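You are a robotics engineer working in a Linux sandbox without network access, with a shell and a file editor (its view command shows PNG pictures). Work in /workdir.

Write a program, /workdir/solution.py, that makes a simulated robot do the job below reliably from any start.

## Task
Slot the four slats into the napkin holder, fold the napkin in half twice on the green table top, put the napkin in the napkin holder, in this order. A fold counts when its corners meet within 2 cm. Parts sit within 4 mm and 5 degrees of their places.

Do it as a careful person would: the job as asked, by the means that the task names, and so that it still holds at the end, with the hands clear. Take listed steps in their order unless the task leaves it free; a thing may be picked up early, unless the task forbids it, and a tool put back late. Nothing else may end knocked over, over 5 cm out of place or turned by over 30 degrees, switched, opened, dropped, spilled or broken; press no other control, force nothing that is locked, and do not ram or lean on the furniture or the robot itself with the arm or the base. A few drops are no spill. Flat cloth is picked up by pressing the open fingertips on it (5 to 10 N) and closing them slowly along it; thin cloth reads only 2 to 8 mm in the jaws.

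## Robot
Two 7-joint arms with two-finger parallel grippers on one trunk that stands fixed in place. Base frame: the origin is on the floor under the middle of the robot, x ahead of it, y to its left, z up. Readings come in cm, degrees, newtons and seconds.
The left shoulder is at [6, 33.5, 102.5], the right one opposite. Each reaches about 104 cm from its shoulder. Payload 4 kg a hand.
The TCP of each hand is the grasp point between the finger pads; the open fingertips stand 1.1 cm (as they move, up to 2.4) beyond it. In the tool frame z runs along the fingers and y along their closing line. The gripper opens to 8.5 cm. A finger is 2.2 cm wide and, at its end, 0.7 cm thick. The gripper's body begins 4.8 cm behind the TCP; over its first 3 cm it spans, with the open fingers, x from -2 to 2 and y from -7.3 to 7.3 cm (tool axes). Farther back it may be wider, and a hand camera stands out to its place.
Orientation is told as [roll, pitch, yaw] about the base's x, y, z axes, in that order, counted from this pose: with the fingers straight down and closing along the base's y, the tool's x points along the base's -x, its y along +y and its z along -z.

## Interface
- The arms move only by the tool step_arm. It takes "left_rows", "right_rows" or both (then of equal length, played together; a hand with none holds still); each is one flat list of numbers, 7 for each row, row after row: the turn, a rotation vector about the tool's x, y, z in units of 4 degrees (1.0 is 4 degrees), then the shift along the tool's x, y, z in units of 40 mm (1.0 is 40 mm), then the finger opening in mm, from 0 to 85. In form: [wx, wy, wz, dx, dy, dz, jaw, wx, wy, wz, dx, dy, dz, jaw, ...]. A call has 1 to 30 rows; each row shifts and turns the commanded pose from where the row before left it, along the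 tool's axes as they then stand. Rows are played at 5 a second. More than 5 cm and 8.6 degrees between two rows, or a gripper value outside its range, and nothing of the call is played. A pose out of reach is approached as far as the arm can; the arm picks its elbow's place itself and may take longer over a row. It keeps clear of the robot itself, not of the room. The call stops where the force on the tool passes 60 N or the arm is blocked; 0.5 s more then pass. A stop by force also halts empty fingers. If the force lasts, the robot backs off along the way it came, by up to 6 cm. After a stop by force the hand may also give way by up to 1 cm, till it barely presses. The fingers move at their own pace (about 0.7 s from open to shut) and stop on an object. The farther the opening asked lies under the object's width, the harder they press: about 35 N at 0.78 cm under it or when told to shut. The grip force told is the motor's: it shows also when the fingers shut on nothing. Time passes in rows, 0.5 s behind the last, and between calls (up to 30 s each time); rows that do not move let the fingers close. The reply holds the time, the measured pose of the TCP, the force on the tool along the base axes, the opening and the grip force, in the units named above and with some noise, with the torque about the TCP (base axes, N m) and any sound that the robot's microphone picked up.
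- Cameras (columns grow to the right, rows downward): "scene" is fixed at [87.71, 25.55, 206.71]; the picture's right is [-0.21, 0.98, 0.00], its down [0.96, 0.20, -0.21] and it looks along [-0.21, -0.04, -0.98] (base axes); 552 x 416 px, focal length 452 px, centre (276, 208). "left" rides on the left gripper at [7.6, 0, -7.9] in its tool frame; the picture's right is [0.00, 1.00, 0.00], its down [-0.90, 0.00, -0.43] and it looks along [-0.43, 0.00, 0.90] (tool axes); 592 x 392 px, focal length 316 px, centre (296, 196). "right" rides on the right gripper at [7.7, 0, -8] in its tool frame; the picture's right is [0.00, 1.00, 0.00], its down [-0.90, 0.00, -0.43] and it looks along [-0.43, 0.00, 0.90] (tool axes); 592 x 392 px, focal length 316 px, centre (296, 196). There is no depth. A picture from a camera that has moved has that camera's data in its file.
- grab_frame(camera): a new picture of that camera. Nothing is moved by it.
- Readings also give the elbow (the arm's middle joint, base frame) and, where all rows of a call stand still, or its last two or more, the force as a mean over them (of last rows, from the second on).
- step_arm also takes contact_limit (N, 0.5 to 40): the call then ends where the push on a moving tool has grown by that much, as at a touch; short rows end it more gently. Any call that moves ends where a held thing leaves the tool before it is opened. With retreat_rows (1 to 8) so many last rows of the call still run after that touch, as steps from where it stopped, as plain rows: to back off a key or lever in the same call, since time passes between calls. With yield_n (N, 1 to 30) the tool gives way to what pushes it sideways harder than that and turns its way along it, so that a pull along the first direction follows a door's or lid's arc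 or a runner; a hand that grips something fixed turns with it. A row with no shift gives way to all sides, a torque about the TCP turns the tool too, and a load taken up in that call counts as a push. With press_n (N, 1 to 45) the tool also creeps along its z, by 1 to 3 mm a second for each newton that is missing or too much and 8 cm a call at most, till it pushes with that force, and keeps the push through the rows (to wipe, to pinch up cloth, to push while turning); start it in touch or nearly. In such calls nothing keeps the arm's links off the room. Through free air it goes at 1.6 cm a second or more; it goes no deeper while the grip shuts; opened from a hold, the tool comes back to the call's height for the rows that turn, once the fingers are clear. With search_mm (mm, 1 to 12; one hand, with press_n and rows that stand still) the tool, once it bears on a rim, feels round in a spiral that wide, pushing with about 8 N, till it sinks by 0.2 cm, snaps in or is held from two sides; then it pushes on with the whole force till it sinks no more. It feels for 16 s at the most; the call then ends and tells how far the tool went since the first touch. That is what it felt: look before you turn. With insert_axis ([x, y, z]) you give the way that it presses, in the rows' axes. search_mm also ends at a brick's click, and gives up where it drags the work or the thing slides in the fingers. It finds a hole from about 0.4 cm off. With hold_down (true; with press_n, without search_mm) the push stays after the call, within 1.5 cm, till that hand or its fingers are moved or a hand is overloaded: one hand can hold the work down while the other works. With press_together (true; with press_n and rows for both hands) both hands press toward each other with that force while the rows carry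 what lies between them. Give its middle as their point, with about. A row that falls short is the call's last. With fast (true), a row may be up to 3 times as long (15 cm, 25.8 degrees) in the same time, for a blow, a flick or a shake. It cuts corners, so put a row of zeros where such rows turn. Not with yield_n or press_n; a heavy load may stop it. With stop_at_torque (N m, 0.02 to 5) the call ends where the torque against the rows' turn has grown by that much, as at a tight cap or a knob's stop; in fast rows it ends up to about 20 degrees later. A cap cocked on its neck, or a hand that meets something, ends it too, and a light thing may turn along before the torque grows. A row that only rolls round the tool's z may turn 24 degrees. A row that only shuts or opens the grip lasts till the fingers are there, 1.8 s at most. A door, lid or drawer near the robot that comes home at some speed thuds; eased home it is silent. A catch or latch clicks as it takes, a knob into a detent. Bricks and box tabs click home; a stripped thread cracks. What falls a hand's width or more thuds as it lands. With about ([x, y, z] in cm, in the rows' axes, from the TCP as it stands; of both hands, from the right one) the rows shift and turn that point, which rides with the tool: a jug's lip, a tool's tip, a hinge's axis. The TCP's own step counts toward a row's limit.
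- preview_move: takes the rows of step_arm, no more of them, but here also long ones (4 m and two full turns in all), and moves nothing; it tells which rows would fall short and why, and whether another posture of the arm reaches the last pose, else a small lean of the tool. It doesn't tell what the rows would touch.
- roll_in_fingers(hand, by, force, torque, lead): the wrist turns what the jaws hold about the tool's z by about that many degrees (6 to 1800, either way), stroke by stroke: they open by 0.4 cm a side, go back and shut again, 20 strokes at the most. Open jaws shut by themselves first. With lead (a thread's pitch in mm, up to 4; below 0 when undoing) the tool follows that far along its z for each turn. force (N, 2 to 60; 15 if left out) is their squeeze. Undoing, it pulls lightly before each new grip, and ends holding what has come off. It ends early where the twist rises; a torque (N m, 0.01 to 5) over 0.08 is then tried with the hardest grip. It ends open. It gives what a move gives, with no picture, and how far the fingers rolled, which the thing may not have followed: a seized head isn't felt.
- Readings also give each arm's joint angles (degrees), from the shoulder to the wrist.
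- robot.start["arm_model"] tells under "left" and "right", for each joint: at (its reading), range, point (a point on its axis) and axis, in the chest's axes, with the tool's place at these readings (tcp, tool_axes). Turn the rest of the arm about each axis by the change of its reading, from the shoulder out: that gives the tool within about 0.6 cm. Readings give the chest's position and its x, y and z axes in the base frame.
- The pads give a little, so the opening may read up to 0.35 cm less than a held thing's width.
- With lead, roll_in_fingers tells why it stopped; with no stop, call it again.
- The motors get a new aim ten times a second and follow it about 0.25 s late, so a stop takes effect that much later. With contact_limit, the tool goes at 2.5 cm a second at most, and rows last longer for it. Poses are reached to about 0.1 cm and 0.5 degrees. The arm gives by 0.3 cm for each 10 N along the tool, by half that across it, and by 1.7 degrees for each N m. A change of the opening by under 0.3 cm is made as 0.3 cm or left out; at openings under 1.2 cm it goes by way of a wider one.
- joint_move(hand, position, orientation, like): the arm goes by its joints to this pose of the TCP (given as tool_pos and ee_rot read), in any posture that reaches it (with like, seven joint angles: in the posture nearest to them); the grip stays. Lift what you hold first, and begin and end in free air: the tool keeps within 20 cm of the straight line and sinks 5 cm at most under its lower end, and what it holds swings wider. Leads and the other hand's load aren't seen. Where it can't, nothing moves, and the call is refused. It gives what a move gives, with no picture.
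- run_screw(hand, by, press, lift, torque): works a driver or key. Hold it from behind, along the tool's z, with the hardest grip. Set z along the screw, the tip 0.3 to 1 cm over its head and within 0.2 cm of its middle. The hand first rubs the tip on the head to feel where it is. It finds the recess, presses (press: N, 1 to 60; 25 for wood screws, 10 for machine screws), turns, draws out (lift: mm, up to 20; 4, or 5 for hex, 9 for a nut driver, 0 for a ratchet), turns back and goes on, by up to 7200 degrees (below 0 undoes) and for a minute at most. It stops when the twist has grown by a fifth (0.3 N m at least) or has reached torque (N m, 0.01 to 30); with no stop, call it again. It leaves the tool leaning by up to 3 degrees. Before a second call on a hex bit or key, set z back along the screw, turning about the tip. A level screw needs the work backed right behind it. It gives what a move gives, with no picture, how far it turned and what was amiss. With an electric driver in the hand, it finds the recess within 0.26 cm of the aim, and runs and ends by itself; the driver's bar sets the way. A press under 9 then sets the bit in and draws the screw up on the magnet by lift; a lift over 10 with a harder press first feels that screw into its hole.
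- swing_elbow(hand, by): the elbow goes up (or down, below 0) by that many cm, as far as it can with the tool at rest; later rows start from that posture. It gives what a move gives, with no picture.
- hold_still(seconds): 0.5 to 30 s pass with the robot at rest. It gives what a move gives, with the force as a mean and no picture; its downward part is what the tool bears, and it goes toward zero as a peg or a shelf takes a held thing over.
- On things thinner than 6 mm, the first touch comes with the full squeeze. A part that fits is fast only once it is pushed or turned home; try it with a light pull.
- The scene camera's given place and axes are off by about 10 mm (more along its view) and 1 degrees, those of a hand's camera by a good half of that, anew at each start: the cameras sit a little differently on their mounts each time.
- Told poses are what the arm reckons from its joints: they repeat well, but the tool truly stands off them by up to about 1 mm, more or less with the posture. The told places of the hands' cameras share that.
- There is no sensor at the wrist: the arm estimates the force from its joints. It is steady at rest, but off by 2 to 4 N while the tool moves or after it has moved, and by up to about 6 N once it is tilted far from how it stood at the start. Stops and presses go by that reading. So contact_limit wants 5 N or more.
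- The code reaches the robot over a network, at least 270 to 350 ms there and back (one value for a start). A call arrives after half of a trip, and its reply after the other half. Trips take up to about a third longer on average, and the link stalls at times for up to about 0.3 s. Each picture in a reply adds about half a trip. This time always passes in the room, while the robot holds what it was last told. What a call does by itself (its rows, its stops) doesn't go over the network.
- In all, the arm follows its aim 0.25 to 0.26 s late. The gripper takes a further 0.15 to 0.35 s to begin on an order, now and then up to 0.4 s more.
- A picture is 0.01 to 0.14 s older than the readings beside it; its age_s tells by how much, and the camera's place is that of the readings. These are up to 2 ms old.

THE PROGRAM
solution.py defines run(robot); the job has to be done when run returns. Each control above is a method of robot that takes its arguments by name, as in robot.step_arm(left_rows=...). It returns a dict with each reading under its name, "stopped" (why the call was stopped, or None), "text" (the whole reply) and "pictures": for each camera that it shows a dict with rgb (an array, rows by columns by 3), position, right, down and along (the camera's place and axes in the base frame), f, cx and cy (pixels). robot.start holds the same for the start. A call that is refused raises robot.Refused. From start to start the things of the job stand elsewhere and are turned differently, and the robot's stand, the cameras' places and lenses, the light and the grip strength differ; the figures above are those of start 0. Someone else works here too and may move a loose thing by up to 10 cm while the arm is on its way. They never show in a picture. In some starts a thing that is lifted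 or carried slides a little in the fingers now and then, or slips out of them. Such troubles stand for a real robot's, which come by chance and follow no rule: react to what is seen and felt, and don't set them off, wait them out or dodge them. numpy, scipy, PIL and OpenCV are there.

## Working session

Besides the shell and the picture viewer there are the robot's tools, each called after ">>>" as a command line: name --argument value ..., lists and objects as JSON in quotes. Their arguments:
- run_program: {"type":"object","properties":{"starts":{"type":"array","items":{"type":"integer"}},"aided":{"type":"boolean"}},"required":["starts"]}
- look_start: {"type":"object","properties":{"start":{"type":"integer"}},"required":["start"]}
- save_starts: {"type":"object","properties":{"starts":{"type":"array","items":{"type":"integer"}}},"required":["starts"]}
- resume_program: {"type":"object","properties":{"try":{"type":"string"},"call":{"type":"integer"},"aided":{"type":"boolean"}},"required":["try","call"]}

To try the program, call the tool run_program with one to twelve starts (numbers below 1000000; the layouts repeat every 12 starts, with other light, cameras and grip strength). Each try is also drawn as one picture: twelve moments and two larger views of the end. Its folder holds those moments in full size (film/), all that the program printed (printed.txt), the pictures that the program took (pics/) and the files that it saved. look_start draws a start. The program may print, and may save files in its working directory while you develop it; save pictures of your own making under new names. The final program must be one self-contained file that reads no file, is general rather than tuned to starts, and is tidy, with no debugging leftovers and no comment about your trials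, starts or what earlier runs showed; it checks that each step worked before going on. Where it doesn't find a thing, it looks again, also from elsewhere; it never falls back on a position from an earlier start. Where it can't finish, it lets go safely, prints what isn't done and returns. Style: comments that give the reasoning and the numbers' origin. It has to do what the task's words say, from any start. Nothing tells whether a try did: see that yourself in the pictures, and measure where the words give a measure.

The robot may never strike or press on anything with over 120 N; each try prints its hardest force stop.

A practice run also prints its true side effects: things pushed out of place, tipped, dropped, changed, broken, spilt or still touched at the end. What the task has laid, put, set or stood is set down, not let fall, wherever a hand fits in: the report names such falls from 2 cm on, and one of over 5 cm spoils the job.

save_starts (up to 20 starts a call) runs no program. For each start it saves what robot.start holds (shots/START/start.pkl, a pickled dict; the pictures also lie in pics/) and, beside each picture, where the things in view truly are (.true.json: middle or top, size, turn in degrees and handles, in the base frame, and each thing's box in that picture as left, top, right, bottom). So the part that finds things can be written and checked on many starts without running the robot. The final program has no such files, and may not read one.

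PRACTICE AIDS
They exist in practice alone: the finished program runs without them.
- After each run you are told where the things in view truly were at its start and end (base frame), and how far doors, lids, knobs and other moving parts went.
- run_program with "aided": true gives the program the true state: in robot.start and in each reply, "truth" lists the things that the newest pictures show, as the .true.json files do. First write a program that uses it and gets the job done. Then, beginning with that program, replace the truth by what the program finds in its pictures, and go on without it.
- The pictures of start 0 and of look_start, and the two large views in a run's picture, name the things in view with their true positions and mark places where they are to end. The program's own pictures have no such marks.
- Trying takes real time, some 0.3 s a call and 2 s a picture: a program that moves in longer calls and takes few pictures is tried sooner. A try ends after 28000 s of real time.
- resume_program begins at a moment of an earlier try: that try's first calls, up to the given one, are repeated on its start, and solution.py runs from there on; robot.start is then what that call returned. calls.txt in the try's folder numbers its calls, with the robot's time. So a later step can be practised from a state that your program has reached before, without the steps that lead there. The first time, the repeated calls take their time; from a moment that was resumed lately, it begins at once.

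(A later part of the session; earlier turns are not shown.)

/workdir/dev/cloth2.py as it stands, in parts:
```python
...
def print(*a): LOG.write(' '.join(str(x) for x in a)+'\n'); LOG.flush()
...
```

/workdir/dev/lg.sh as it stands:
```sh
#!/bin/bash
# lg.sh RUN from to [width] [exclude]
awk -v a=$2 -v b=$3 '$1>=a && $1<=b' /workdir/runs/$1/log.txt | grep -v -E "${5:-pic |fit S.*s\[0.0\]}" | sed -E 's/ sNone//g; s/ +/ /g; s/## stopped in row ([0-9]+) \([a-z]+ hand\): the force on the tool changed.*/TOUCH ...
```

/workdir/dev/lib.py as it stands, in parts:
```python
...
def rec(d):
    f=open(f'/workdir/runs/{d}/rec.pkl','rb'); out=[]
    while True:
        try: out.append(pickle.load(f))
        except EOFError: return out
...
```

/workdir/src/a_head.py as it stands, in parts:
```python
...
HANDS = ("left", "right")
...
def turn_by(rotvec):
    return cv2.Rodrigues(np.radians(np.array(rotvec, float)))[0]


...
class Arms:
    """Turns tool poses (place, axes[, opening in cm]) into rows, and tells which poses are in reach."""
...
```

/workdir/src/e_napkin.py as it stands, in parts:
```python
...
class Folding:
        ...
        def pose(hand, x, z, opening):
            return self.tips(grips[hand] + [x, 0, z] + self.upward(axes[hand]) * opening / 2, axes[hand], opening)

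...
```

>>> run_program --starts '[14,15,16,17,20]' --aided true

```text
start 14: the program ran to its end; ended at 253 s after 117 calls; force stops 0; side effects: none; picture: runs/023_start14/film.png
truly, at the start (base frame, cm): napkin holder middle [67.8, -7.5, 76.1], turned 89.0 degrees; side slat middle [63.6, 58.1, 76.6], turned -122.0 degrees; side slat middle [66.5, 56.3, 76.6], turned -122.0 degrees; side slat middle [69.4, 54.5, 76.6], turned -122.0 degrees; side slat middle [72.3, 52.7, 76.6], turned -122.0 degrees; napkin middle [76.3, 25.7, 74.0], its own corners [[60.7, 43.4, 74.1], [58.9, 11.1, 74.1], [91.1, 8.7, 74.1], [92.9, 41.0, 74.1]], 100% lying open; green table top top [79.8, 25.0, 74.0], turned -90.0 degrees; napkin holder top [67.8, -7.5, 75.0], turned 89.0 degrees; slotted block middle [68.0, 55.4, 74.9], turned -122.0 degrees
truly, at the end (base frame, cm): napkin holder middle [67.8, -7.5, 76.1], turned 89.0 degrees; side slat middle [63.6, 58.1, 76.6], turned -122.0 degrees; side slat middle [66.5, 56.3, 76.6], turned -122.0 degrees; side slat middle [69.4, 54.5, 76.6], turned -122.0 degrees; side slat middle [72.3, 52.7, 76.6], turned -122.0 degrees; napkin middle [63.8, 18.4, 74.4], its own corners [[57.9, 28.2, 74.3], [57.6, 26.7, 74.4], [57.4, 27.2, 74.3], [56.7, 26.6, 74.1]], 27% lying open; green table top top [79.8, 25.0, 74.0], turned -90.0 degrees; napkin holder top [67.8, -7.5, 75.0], turned 89.0 degrees; blue cased muffin middle [48.3, -61.5, 77.1], turned -129.0 degrees; red cased muffin middle [48.3, -69.5, 77.1], turned 106.0 degrees; green cased muffin middle [56.3, -61.5, 77.1], turned 12.0 degrees; blue cased muffin middle [56.3, -69.5, 77.1], turned -113.0 degrees; green cased muffin middle [64.3, -61.5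, 77.1], turned -160.0 degrees; muffin board middle [60.3, -69.5, 74.4], turned -90.0 degrees; red cased muffin middle [64.3, -69.5, 77.1], turned 90.0 degrees; slotted block middle [68.0, 55.4, 74.9], turned -122.0 degrees

start 15: the program ran to its end; ended at 258 s after 118 calls; force stops 0; side effects: none; picture: runs/023_start15/film.png
truly, at the start (base frame, cm): napkin holder middle [73.1, -8.2, 76.1], turned 153.0 degrees; side slat middle [64.3, 61.3, 76.6], turned -123.0 degrees; side slat middle [67.1, 59.5, 76.6], turned -123.0 degrees; side slat middle [70.0, 57.6, 76.6], turned -123.0 degrees; side slat middle [72.9, 55.8, 76.6], turned -123.0 degrees; napkin middle [70.3, 25.0, 74.0], its own corners [[53.8, 41.9, 74.1], [53.6, 9.5, 74.1], [85.9, 8.7, 74.1], [86.1, 41.0, 74.1]], 100% lying open; green table top top [79.8, 25.0, 74.0], turned -90.0 degrees; napkin holder top [73.1, -8.2, 75.0], turned 153.0 degrees; slotted block middle [68.6, 58.6, 74.9], turned -123.0 degrees
truly, at the end (base frame, cm): napkin holder middle [73.1, -8.2, 76.1], turned 153.0 degrees; side slat middle [64.3, 61.3, 76.6], turned -123.0 degrees; side slat middle [67.1, 59.5, 76.6], turned -123.0 degrees; side slat middle [70.0, 57.6, 76.6], turned -123.0 degrees; side slat middle [72.9, 55.8, 76.6], turned -123.0 degrees; napkin middle [64.6, 20.0, 74.4], its own corners [[58.5, 29.4, 75.0], [57.9, 27.7, 74.5], [57.1, 27.9, 74.3], [57.7, 28.1, 74.1]], 27% lying open; green table top top [79.8, 25.0, 74.0], turned -90.0 degrees; napkin holder top [73.1, -8.2, 75.0], turned 153.0 degrees; blue cased muffin middle [48.3, -61.5, 77.1], turned -129.0 degrees; green cased muffin middle [56.3, -61.5, 77.1], turned 12.0 degrees; green cased muffin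 middle [64.3, -61.5, 77.1], turned -160.0 degrees; muffin board middle [60.3, -69.5, 74.4], turned -90.0 degrees; slotted block middle [68.6, 58.6, 74.9], turned -123.0 degrees; blue cased muffin middle [72.3, -61.5, 77.1], turned -176.0 degrees; green cased muffin middle [72.3, -69.5, 77.1], turned -35.0 degrees

start 16: the program ran to its end; ended at 249 s after 116 calls; force stops 0; side effects: none; picture: runs/023_start16/film.png
truly, at the start (base frame, cm): napkin holder middle [71.3, -13.0, 76.1], turned -146.0 degrees; side slat middle [58.3, 53.5, 76.6], turned -100.0 degrees; side slat middle [61.7, 52.9, 76.6], turned -100.0 degrees; side slat middle [65.0, 52.3, 76.6], turned -100.0 degrees; side slat middle [68.4, 51.7, 76.6], turned -100.0 degrees; napkin middle [74.4, 24.7, 74.0], its own corners [[56.8, 40.4, 74.1], [58.9, 8.2, 74.1], [91.1, 9.6, 74.1], [89.1, 41.8, 74.1]], 100% lying open; green table top top [79.8, 25.0, 74.0], turned -90.0 degrees; napkin holder top [71.3, -13.0, 75.0], turned -146.0 degrees; slotted block middle [63.3, 52.6, 74.9], turned -100.0 degrees
truly, at the end (base frame, cm): napkin holder middle [71.3, -13.0, 76.1], turned -146.0 degrees; side slat middle [58.3, 53.5, 76.6], turned -100.0 degrees; side slat middle [61.7, 52.9, 76.6], turned -100.0 degrees; side slat middle [65.0, 52.3, 76.6], turned -100.0 degrees; side slat middle [68.4, 51.7, 76.6], turned -100.0 degrees; napkin middle [69.1, 16.9, 74.4], its own corners [[62.0, 25.3, 75.1], [62.7, 24.6, 74.6], [61.8, 24.3, 74.5], [61.2, 24.3, 74.1]], 26% lying open; green table top top [79.8, 25.0, 74.0], turned -90.0 degrees; napkin holder top [71.3, -13.0, 75.0], turned -146.0 degrees; blue cased muffin middle [48.3, -61.5, 77.1], turned -129.0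 degrees; red cased muffin middle [48.3, -69.5, 77.1], turned 106.0 degrees; green cased muffin middle [56.3, -61.5, 77.1], turned 12.0 degrees; blue cased muffin middle [56.3, -69.5, 77.1], turned -113.0 degrees; green cased muffin middle [64.3, -61.5, 77.1], turned -160.0 degrees; slotted block middle [63.3, 52.6, 74.9], turned -100.0 degrees; muffin board middle [60.3, -69.5, 74.4], turned -90.0 degrees; red cased muffin middle [64.3, -69.5, 77.1], turned 90.0 degrees

start 17: the program ran to its end; ended at 250 s after 120 calls; force stops 0; side effects: none; picture: runs/023_start17/film.png
truly, at the start (base frame, cm): napkin holder middle [64.1, -9.2, 76.1], turned 2.0 degrees; side slat middle [57.2, 52.8, 76.6], turned -73.0 degrees; side slat middle [60.4, 53.8, 76.6], turned -73.0 degrees; side slat middle [63.7, 54.8, 76.6], turned -73.0 degrees; side slat middle [66.9, 55.8, 76.6], turned -73.0 degrees; napkin middle [70.3, 24.9, 74.0], its own corners [[53.8, 41.9, 74.1], [53.6, 9.5, 74.1], [85.9, 8.6, 74.1], [86.2, 41.0, 74.1]], 100% lying open; green table top top [79.8, 25.0, 74.0], turned -90.0 degrees; napkin holder top [64.1, -9.2, 75.0], turned 2.0 degrees; slotted block middle [62.1, 54.3, 74.9], turned -73.0 degrees
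truly, at the end (base frame, cm): napkin holder middle [64.1, -9.2, 76.1], turned 2.0 degrees; side slat middle [57.2, 52.8, 76.6], turned -73.0 degrees; side slat middle [60.4, 53.8, 76.6], turned -73.0 degrees; side slat middle [63.7, 54.8, 76.6], turned -73.0 degrees; side slat middle [66.9, 55.8, 76.6], turned -73.0 degrees; napkin middle [68.8, 15.2, 74.7], its own corners [[60.7, 24.7, 74.1], [57.4, 24.5, 74.1], [65.5, 8.8, 74.3], [61.6, 9.9, 74.0]], 35% lying open; green table top top [79.8, 25.0, 74.0], turned -90.0 degrees; napkin holder top [64.1, -9.2, 75.0], turned 2.0 degrees; blue cased muffin middle [48.3, -61.5, 77.1], turned -129.0 degrees; slotted block middle [62.1, 54.3, 74.9], turned -73.0 degrees; muffin board middle [60.3, -69.5, 74.4], turned -90.0 degrees

start 20: the program ran to its end; ended at 244 s after 110 calls; force stops 0; side effects: none; picture: runs/023_start20/film.png
truly, at the start (base frame, cm): napkin holder middle [66.6, -6.0, 76.1], turned -89.0 degrees; side slat middle [64.2, 56.6, 76.6], turned -113.0 degrees; side slat middle [67.4, 55.3, 76.6], turned -113.0 degrees; side slat middle [70.5, 54.0, 76.6], turned -113.0 degrees; side slat middle [73.6, 52.7, 76.6], turned -113.0 degrees; napkin middle [74.4, 24.7, 74.0], its own corners [[57.2, 40.8, 74.1], [58.5, 8.6, 74.1], [90.8, 9.2, 74.1], [89.5, 41.5, 74.1]], 100% lying open; green table top top [79.8, 25.0, 74.0], turned -90.0 degrees; napkin holder top [66.6, -6.0, 75.0], turned -89.0 degrees; slotted block middle [68.9, 54.7, 74.9], turned -113.0 degrees
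truly, at the end (base frame, cm): napkin holder middle [66.6, -6.0, 76.1], turned -89.0 degrees; side slat middle [64.2, 56.6, 76.6], turned -113.0 degrees; side slat middle [67.4, 55.3, 76.6], turned -113.0 degrees; side slat middle [70.5, 54.0, 76.6], turned -113.0 degrees; side slat middle [73.6, 52.7, 76.6], turned -113.0 degrees; napkin middle [63.2, 20.0, 74.3], its own corners [[55.4, 28.1, 75.0], [56.0, 27.2, 74.8], [55.3, 27.0, 74.6], [54.9, 27.0, 74.3]], 26% lying open; green table top top [79.8, 25.0, 74.0], turned -90.0 degrees; napkin holder top [66.6, -6.0, 75.0], turned -89.0 degrees; blue cased muffin middle [48.3, -61.5, 77.1], turned -129.0 degrees; green cased muffin middle [56.3, -61.5, 77.1], turned 12.0 degrees; green cased muffin middle [64.3, -61.5, 77.1], turned -160.0 degrees; muffin board middle [60.3, -69.5, 74.4], turned -90.0 degrees; red cased muffin middle [64.3, -69.5, 77.1], turned 90.0 degrees; slotted block middle [68.9, 54.7, 74.9], turned -113.0 degrees; blue cased muffin middle [72.3, -61.5, 77.1], turned -176.0 degrees; green cased muffin middle [72.3, -69.5, 77.1], turned -35.0 degrees
```

```bash
cd /workdir; python dev/cs.py '023*'
```

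```text
== 023_start14
  30 73.0 variant 2 {PATH2:[[2.50, -1.50], [3.50, 0.30], [9, 1.80], [15, 5], [20, 10], [25, 17.65]]}
    61 left seen-exp [ 0.  -0.2] true-seen [[0.0, -0.1]]
    63 right seen-exp [ 0.8 -0.8] true-seen [[-0.1, 0.1]]
   71 fold [-0.6,0.0] [0.4,0.3] top 75.8 s[17.1,33.1] t2.1 f0.92
   79 slide [0.0,0.6] [0.3,-0.4] top 75.8 s[32.9,16.8] t3.4 f0.92
   87 slide [0.0,0.6] [0.3,-0.5] top 75.8 s[33.0,16.9] t2.2 f0.91
    106 left seen-exp [ 0.7 -0.1] true-seen [[0.5, 1.0], [-0.4, -0.8]]
    108 right seen-exp [ 2.1 -0.8] true-seen []
   116 fold max 2.0 [[0.5,1.0],[0.2,-0.5],[-0.0,0.0],[-0.7,-0.6]] top 76.8 s[16.8,17.1] t-8.4 f0.90
== 023_start15
  30 73.7 variant 3 {PATH2:[[2.50, -1.50], [3.50, 0.30], [9, 1.80], [15, 5], [20, 10], [25, 17.65]], PATH1:[[2.50, -1.50], [3.50, 0.30], [9, 1.80], [15, 5], [20, 10], [25, 
    62 left seen-exp [0.  0.1] true-seen [[0.1, 0.0]]
    64 right seen-exp [ 0.4 -0.2] true-seen [[-0.1, -0.3]]
   72 fold [0.2,0.3] [0.1,1.1] top 75.7 s[17.1,33.4] t0.9 f0.92
   80 slide [0.4,-0.2] [1.1,-0.1] top 75.6 s[33.1,17.0] t2.8 f0.91
   88 slide [0.3,-0.2] [1.0,-0.1] top 75.6 s[33.3,16.9] t1.7 f0.91
    107 left seen-exp [ 0.8 -2. ] true-seen [[0.2, 1.1], [-0.3, -0.4]]
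    109 right seen-exp [ 3.3 -1.9] true-seen []
   117 fold max 2.2 [[0.7,1.1],[0.1,-0.6],[-0.7,-0.4],[-0.1,-0.2]] top 76.5 s[16.9,17.6] t-4.6 f0.89
== 023_start16
  31 72.8 variant 4 {PATH2:[[2.50, -1], [3, 0.50], [11, 1.50], [18, 4.50], [23, 9], [26, 15] ..7]}
    59 left seen-exp [0.2 0.5] true-seen [[0.2, 0.2]]
    61 right seen-exp [-0.8  0.3] true-seen [[0.1, -0.2]]
   69 fold [0.2,0.0] [-0.3,0.8] top 75.8 s[16.8,33.2] t-0.9 f0.92
   77 slide [0.0,-0.2] [0.9,0.4] top 75.8 s[32.9,16.5] t3.5 f0.92
   85 slide [0.1,-0.2] [0.8,0.4] top 75.8 s[33.2,16.6] t1.2 f0.91
    105 left seen-exp [ 3.4 -0.8] true-seen [[-0.1, 0.5], [-0.8, -0.3]]
    107 right seen-exp [ 4.  -0.3] true-seen []
   115 fold max 1.6 [[0.1,0.7],[0.8,-0.0],[-0.1,-0.3],[-0.7,-0.3]] top 77.1 s[16.5,17.2] t-0.4 f0.91
== 023_start17
  30 70.8 variant 5 {PATH2:[[2.50, -1], [3, 0.50], [11, 1.50], [18, 4.50], [23, 9], [26, 15] ..7], PATH1:[[2.50, -1], [3, 0.50], [11, 1.50], [18, 4.50], [23, 9], [26, 15] .
    63 left seen-exp [ 3.1 -1.3] true-seen [[0.1, -0.2]]
    65 right NOT SEEN
   73 fold [-1.5,1.5] [-4.5,2.9] top 75.7 s[18.3,33.7] t-4.8 f0.87
   81 slide [1.5,1.6] [2.4,4.8] top 75.7 s[34.1,17.8] t-0.3 f0.87
   89 slide [1.5,1.6] [1.2,5.0] top 75.7 s[33.6,17.8] t6.1 f0.88
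    109 left NOT SEEN
    111 right seen-exp [3.8 0.7] true-seen [[2.8, -0.1], [-1.0, 1.9]]
   119 fold [3.3,0.2] [3.9,-1.1] top 77.2 s[18.9,21.8] t9.9 f0.85
== 023_start20
  30 72.2 variant 8 {}
    58 left seen-exp [0.5 0.6] true-seen [[-0.0, -0.1]]
    60 right seen-exp [-0.2 -0.1] true-seen [[0.1, -0.1]]
   68 fold [0.0,0.4] [-0.3,0.9] top 75.6 s[16.9,33.3] t-0.8 f0.93
   76 slide [0.4,0.0] [0.9,0.4] top 75.6 s[33.0,16.8] t3.0 f0.91
   84 slide [0.4,0.0] [0.9,0.3] top 75.6 s[33.2,16.8] t0.7 f0.92
    99 left seen-exp [-0.6 -0.1] true-seen [[0.1, 0.7], [-0.4, -0.4]]
    101 right seen-exp [ 0.1 -0.3] true-seen []
   109 fold max 1.4 [[0.0,0.8],[0.6,-0.1],[-0.1,-0.3],[-0.5,-0.3]] top 76.2 s[16.3,16.9] t2.9 f0.93
```

```bash
cd /workdir; for r in 16 20; do dev/lg.sh 023_start$r 44 118 230 'mv |> ' | grep -v 'pic scene' | sed -E 's/ (si|na|sl)\[[^ ]*//g' | awk '{k=$0; sub(/^ *[0-9]+ [0-9.]+ pic [a-z]+/,"",k); if (k!=p) print; p=k}' | cut -c1-150; done; python - <<'E'
import cv2,numpy as np,glob
rows=[]
for r in (14,15,16,20):
    fs=sorted(glob.glob(f'runs/023_start{r}/pics/*.png'),key=lambda f:int(f.split('/')[-1].split('_')[0]))
    a=[cv2.resize(cv2.imread(f),None,fx=.66,fy=.66,interpolation=cv2.INTER_AREA)[:258,:390] for f in fs[-5:-2]]
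    rows.append(np.hstack(a+[cv2.resize(cv2.imread(fs[-1])[60:232,190:450],(390,258),interpolation=cv2.INTER_CUBIC)]))
cv2.imwrite('z.png',np.clip(np.vstack(rows)*1.2,0,255).astype(np.uint8))
E
```

```text
 44 99.4 pic left N[[47.8,39.3,73.0],[47.9,7.0,73.5],[80.2,6.8,74.1],[79.8,39.0,74.1]] top74.2
 44 99.4 < survey O m[64.3,22.6] s[33.4,33.0] t-0.4 f0.93 c[[48.0,38.8],[47.9,7.0],[80.4,7.0],[79.8,38.8]]
 44 99.4 carried [[47.77, 39.03, 74.07], [47.92, 7.18, 74.07]]
 47 107.8 pic left N[[48.0,39.3,73.1],[47.9,7.0,73.5],[80.2,6.8,74.1],[79.8,39.0,74.1]] top74.2
 48 107.8 pic right N[[47.9,39.4,73.2],[47.9,7.0,73.5],[80.2,6.8,74.1],[79.8,39.0,74.1]] top74.2
 52 118.5 pic left N[[53.9,38.4,107.3],[52.6,8.0,108.9],[53.5,7.2,77.1],[55.5,39.4,77.9]] top108.9
 55 125.6 pic left N[[75.4,38.5,87.8],[74.4,8.1,89.2],[57.1,7.5,74.1],[58.1,39.8,74.1]] top89.2
 59 130.8 pic left N[[63.8,38.5,79.1],[62.8,7.9,80.9],[57.1,7.4,74.1],[58.2,39.8,74.1]] top80.9
 59 130.8 corner left [57.79, 39.02, 74.07] [58.04, 39.57, 74.17]
 61 132.6 pic right N[[63.8,38.5,79.1],[62.8,7.9,80.9],[57.1,7.4,74.1],[58.2,39.8,74.1]] top80.9
 61 132.6 corner right [57.78, 7.21, 74.07] [57.03, 7.56, 74.17]
 63 135.4 pic left N[[60.4,39.1,75.5],[58.2,8.2,77.1],[57.1,7.5,74.1],[58.2,39.8,74.1]] top77.1
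 64 135.4 pic right N[[60.4,39.1,75.5],[58.2,8.2,77.2],[57.1,7.5,74.1],[58.2,39.8,74.1]] top77.2
 69 151.1 pic left N[[58.5,39.8,74.1],[56.8,8.3,74.1],[57.1,7.5,74.1],[58.3,39.8,74.1]] top75.8
 69 151.1 < survey O m[64.9,23.3] s[16.8,33.2] t-0.9 f0.92 c[[58.5,39.7],[57.0,7.5],[73.0,6.9],[73.2,39.4]]
 77 171.3 pic left N[[83.3,31.0,74.1],[52.1,30.3,74.1],[51.2,29.9,74.1],[83.3,31.2,74.1]] top75.8
 77 171.3 < survey O m[67.5,23.2] s[32.9,16.5] t3.5 f0.92 c[[51.1,29.7],[51.7,14.3],[84.2,16.7],[83.5,30.9]]
 85 188.5 pic left N[[80.3,30.6,74.1],[48.7,31.3,74.1],[47.9,30.9,73.6],[80.2,30.8,74.1]] top75.8
 85 188.5 < survey O m[63.9,23.6] s[33.2,16.6] t1.2 f0.91 c[[47.8,30.9],[47.5,15.2],[80.3,16.2],[80.4,30.3]]
 85 188.5 carried [[47.99, 30.97, 74.07], [47.71, 15.49, 74.07]]
 88 197.0 pic left N[[80.3,30.6,74.1],[48.7,31.3,74.1],[47.9,30.9,73.6],[80.2,30.8,74.1]] top75.8
 93 207.6 pic left N[[53.6,24.7,74.9],[51.5,24.8,106.1],[51.3,24.6,106.3],[53.6,24.6,74.8]] top106.6
 94 207.6 pic right N[[53.7,24.7,74.9],[51.5,24.8,106.1],[51.3,24.6,106.3],[53.7,24.6,74.8]] top106.6
 101 219.7 pic left N[[61.6,24.7,75.3],[75.4,24.9,86.3],[75.2,24.7,86.5],[60.9,23.9,74.1]] top86.6
 102 219.7 pic right N[[61.6,24.7,75.3],[75.4,24.9,86.3],[75.2,24.6,86.5],[60.9,23.9,74.1]] top86.6
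 105 225.1 pic left N[[61.6,24.7,75.3],[63.9,24.9,80.1],[63.7,24.6,80.3],[60.9,23.9,74.1]] top80.4
 105 225.1 corner left [58.28, 24.98, 74.07] [61.68, 24.23, 74.17]
 107 227.0 pic right N[[61.6,24.7,75.3],[63.9,24.9,80.1],[63.7,24.6,80.3],[60.9,23.9,74.1]] top80.4
 107 227.0 corner right [58.28, 9.24, 74.07] [62.33, 8.94, 74.17]
 109 229.7 pic left N[[61.7,25.1,74.9],[63.3,24.2,76.3],[63.1,23.9,76.5],[61.0,23.8,74.1]] top77.1
 115 244.7 pic left N[[62.0,25.3,75.1],[62.7,24.6,74.6],[61.8,24.3,74.5],[61.2,24.3,74.1]] top77.1
 115 244.7 < survey O m[69.3,17.1] s[16.5,17.2] t-0.4 f0.91 c[[62.2,25.3],[61.7,8.7],[76.3,8.9],[77.4,24.9]]
 116 249.2 end
 46 108.4 pic left N[[48.0,41.6,73.2],[48.2,9.3,73.5],[80.4,9.2,74.1],[80.0,41.4,74.1]] top74.1
 51 119.7 pic left N[[53.6,41.9,107.4],[52.9,10.7,108.8],[55.6,9.7,77.1],[55.2,41.9,77.7]] top108.8
 54 126.5 pic left N[[75.3,42.1,87.6],[74.5,10.7,89.1],[57.8,9.7,74.1],[58.3,41.9,74.1]] top89.1
 55 126.5 pic right N[[75.3,42.1,87.6],[74.5,10.7,89.2],[57.8,9.7,74.1],[58.3,41.9,74.1]] top89.2
 58 131.8 pic left N[[63.8,41.9,79.3],[63.0,10.6,80.8],[57.8,9.6,74.1],[58.3,42.0,74.1]] top80.8
 58 131.8 corner left [57.86, 41.43, 74.07] [58.31, 42.08, 74.17]
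 60 133.7 pic right N[[63.8,41.9,79.3],[63.0,10.6,80.8],[57.8,9.6,74.1],[58.3,42.0,74.1]] top80.8
 60 133.7 corner right [57.9, 9.76, 74.07] [57.7, 9.66, 74.17]
 62 136.4 pic left N[[60.8,42.7,75.6],[58.9,10.5,77.1],[57.8,9.7,74.1],[58.3,42.0,74.1]] top77.1
 63 136.4 pic right N[[60.8,42.7,75.6],[58.9,10.5,77.0],[57.8,9.7,74.1],[58.3,42.0,74.1]] top77.0
 68 150.7 pic left N[[58.3,42.3,74.1],[57.5,10.6,74.1],[57.8,9.7,74.1],[58.3,41.9,74.1]] top75.6
 68 150.7 < survey O m[65.5,25.7] s[16.9,33.3] t-0.8 f0.93 c[[58.5,42.2],[57.8,9.6],[73.7,9.3],[74.0,41.8]]
 76 170.4 pic left N[[83.4,33.6,74.1],[52.1,32.7,74.1],[51.2,32.3,74.1],[83.0,33.6,74.1]] top75.6
 76 170.4 < survey O m[67.4,25.7] s[33.0,16.8] t3.0 f0.91 c[[51.1,32.3],[51.6,16.6],[84.0,18.4],[83.4,33.1]]
 84 187.7 pic left N[[80.7,33.6,74.1],[48.9,33.7,74.1],[48.0,33.4,73.6],[80.3,33.6,74.1]] top75.6
 84 187.7 < survey O m[64.2,26.2] s[33.2,16.8] t0.7 f0.92 c[[48.1,33.4],[47.9,17.7],[80.6,18.5],[80.7,33.2]]
 84 187.7 carried [[48.37, 33.86, 74.07], [48.18, 18.12, 74.07]]
 87 196.5 pic left N[[80.7,33.6,74.1],[48.9,33.7,74.1],[48.0,33.4,73.6],[80.3,33.6,74.1]] top75.6
 92 207.1 pic left N[[53.3,27.1,75.6],[51.5,27.2,107.2],[51.3,27.0,107.5],[53.2,27.0,75.9]] top107.9
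 93 207.1 pic right N[[53.3,27.2,75.6],[51.5,27.2,107.2],[51.3,27.0,107.5],[53.3,27.1,75.9]] top107.8
 95 213.8 pic left N[[55.4,28.1,75.0],[73.0,27.4,87.8],[72.8,27.2,88.0],[54.9,27.0,74.3]] top88.1
 96 213.8 pic right N[[55.4,28.1,75.0],[73.0,27.4,87.8],[72.8,27.2,88.0],[54.9,27.0,74.3]] top88.2
 99 219.1 pic left N[[55.4,28.1,75.0],[61.4,27.3,80.1],[61.2,27.0,80.3],[54.9,27.0,74.3]] top80.4
 99 219.1 corner left [55.88, 27.45, 74.07] [55.33, 27.4, 74.17]
 101 221.0 pic right N[[55.4,28.1,75.0],[61.4,27.3,80.1],[61.2,27.0,80.3],[54.9,27.0,74.3]] top80.4
 101 221.0 corner right [55.9, 11.74, 74.07] [55.95, 11.39, 74.17]
 103 223.8 pic left N[[55.2,28.0,75.0],[56.7,27.3,76.3],[56.5,27.1,76.6],[54.7,26.9,74.4]] top76.7
 109 239.2 pic left N[[55.4,28.1,75.0],[56.0,27.2,74.8],[55.3,27.0,74.6],[54.9,27.0,74.3]] top76.2
 109 239.2 < survey O m[63.4,20.1] s[16.3,16.9] t2.9 f0.93 c[[55.7,28.0],[55.9,11.7],[71.3,12.3],[70.8,28.6]]
 110 244.1 end
```

View /workdir/z.png

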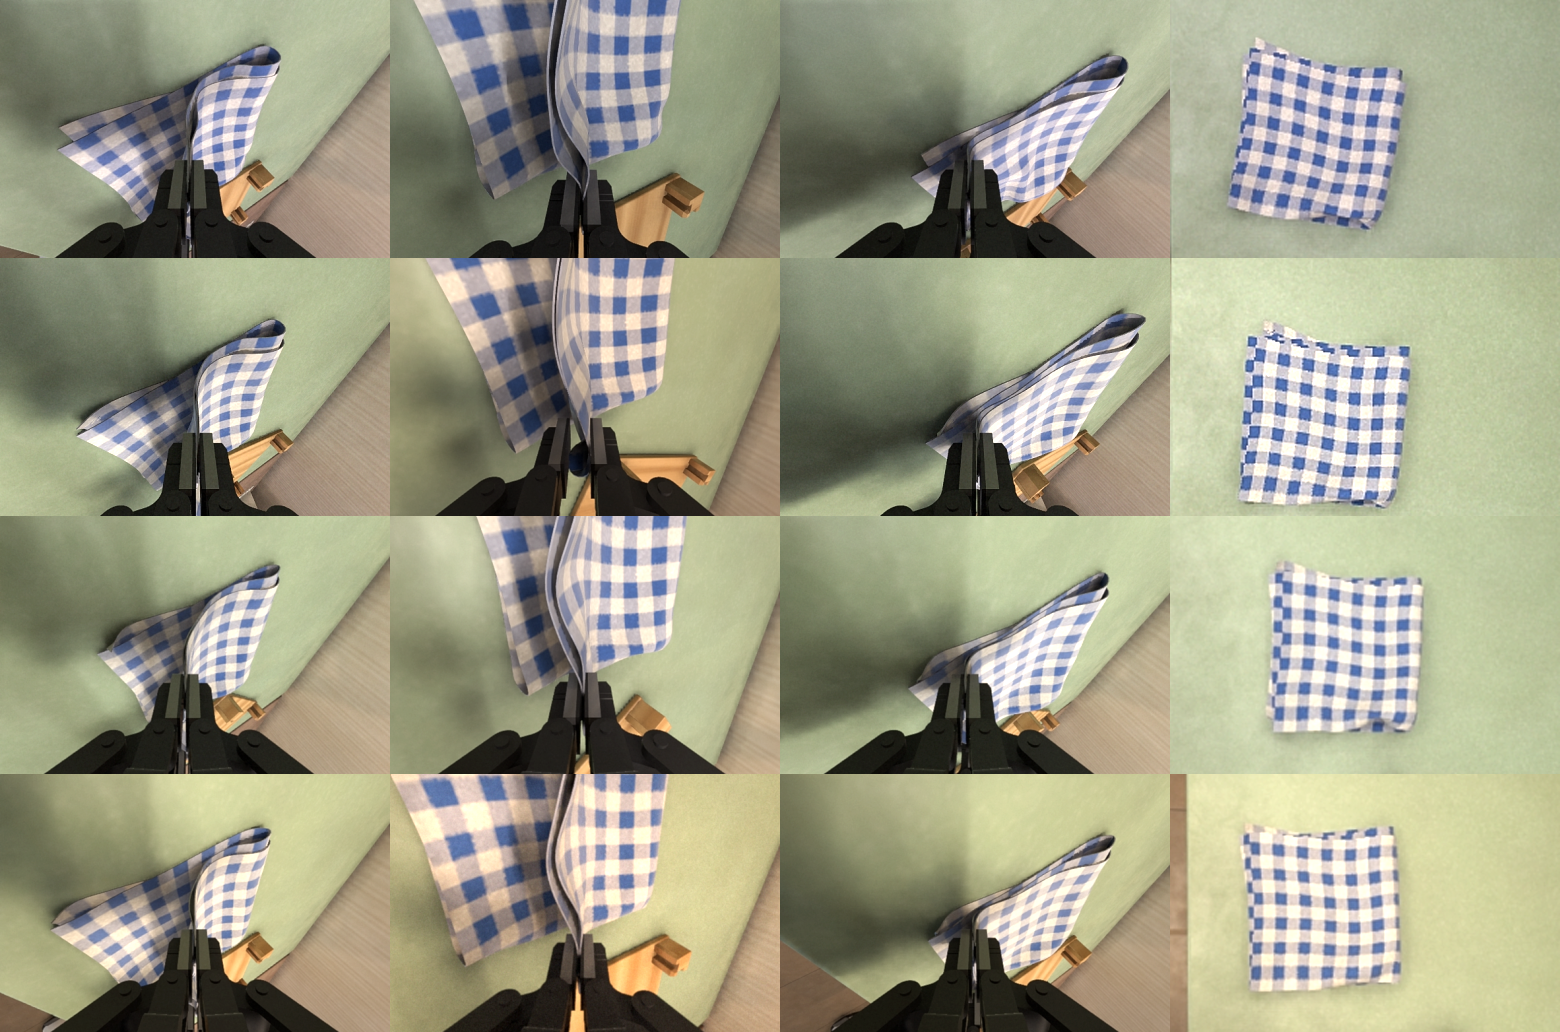

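```bash
cd /workdir; cat > dev/hem.py <<'E'
exec(open('/workdir/dev/lib.py').read())
for d in sorted(glob.glob(f'/workdir/runs/{sys.argv[1]}')):
    d=d.split('/')[-1]; R=rec(d); last=None; state=0
    for i,(n,k,r) in enumerate(R):
        if 'left_tool_pos' in r: last=r
        if n!='grab_frame' or 'left' not in r['pictures']: continue
        N=[t for t in r['truth'] if t['name']=='napkin']
        if not N: continue
        N=np.array(N[0]['own_corners']); a=Arms.__new__(Arms); a.reading=last
        w=[last[h+'_width'] for h in HANDS]
        if 6<w[0]<7 and 6<w[1]<7: state=1; pre=N; print(d,i,'before',N[N[:,0]<52].tolist())
        elif state==1 and max(w)<2:
            state=0; out=[]
            for h in HANDS:
                p,A=a.pose(h); tip=p+A[:,2]*2.42
                F=turn_by([0,-33,0])@np.array([[0,0,1],[0,1,0],[1,0,0.]]).T  # up the finger, y, pad normal
                out.append((h[0],last[h+'_width'],((N[np.linalg.norm(N-tip,axis=1)<6]-tip)@F).round(1).tolist()))
            print('     held',i,out)
E
python dev/hem.py '02[23]*'
```

```text
022_start12 47 before [[47.9, 41.4, 73.4], [48.0, 9.1, 73.6]]
     held 52 [('l', 0.17, [[2.6, 1.8, -0.1]]), ('r', 0.17, [[2.6, -1.5, 0.0]])]
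022_start13 46 before [[48.2, 42.4, 72.7], [48.3, 14.4, 73.1]]
     held 51 [('l', 0.2, [[0.8, 2.1, -0.2]]), ('r', 0.96, [[2.0, -1.8, -0.6]])]
022_start14 49 before [[47.9, 42.3, 73.3], [47.9, 10.0, 73.5]]
     held 54 [('l', 0.14, [[2.2, 1.9, -0.0]]), ('r', 0.14, [[2.5, -1.4, 0.0]])]
022_start14 88 before [[48.1, 34.1, 74.1], [47.9, 34.0, 73.6]]
     held 93 [('l', 0.22, [[1.9, 1.4, 0.0], [1.7, 1.4, -0.1]]), ('r', 0.22, [])]
022_start14 119 before [[48.8, 34.8, 72.5], [50.9, 33.4, 74.5], [50.7, 33.2, 74.5], [48.8, 33.0, 72.0]]
     held 125 [('l', 0.32, [[-0.2, 2.0, 0.1], [-0.1, 0.2, -0.1]]), ('r', 0.4, [])]
023_start14 49 before [[47.9, 41.8, 73.2], [47.9, 9.5, 73.3]]
     held 54 [('l', 0.14, [[2.4, 2.1, -0.0]]), ('r', 0.14, [[3.0, -0.9, -0.1]])]
023_start14 90 before [[48.0, 32.5, 74.0], [47.7, 33.0, 73.5]]
     held 95 [('l', 0.22, [[2.0, 1.4, -0.0], [1.9, 1.7, -0.1]]), ('r', 0.22, [])]
023_start15 46 before [[48.0, 43.4, 73.4], [47.9, 11.1, 73.5]]
     held 51 [('l', 0.25, [[-0.0, 1.7, 0.0]]), ('r', 0.15, [[2.7, -1.1, 0.0]])]
023_start15 91 before [[48.9, 35.9, 74.1], [47.9, 36.0, 73.6]]
     held 96 [('l', 0.21, [[1.5, 1.3, 0.1], [2.0, 1.3, -0.0]]), ('r', 1.16, [])]
023_start16 47 before [[48.0, 39.3, 73.1], [47.9, 7.0, 73.5]]
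     held 52 [('l', 0.19, [[0.4, 1.1, 0.0]]), ('r', 0.15, [[2.7, -1.0, 0.0]])]
023_start16 88 before [[48.7, 31.3, 74.1], [47.9, 30.9, 73.6]]
     held 93 [('l', 0.19, [[1.3, 1.6, 0.1], [1.5, 1.4, -0.0]]), ('r', 0.19, [])]
023_start17 46 before [[48.0, 39.6, 73.2], [48.1, 7.4, 73.1]]
     held 51 [('l', 0.16, [[2.6, 1.9, 0.0]]), ('r', 0.16, [[3.6, -0.3, -0.0]])]
023_start17 92 before [[47.6, 31.7, 73.8], [46.5, 26.8, 72.0]]
     held 97 [('l', 0.16, [[2.9, 1.3, 0.1]]), ('r', 0.21, [])]
023_start20 46 before [[48.0, 41.6, 73.2], [48.2, 9.3, 73.5]]
     held 51 [('l', 0.16, [[0.4, 2.3, -0.1]]), ('r', 0.16, [[2.7, -0.9, -0.1]])]
023_start20 87 before [[48.9, 33.7, 74.1], [48.0, 33.4, 73.6]]
     held 92 [('l', 0.2, [[1.3, 1.6, 0.0], [1.6, 1.4, 0.0]]), ('r', 0.24, [])]
```

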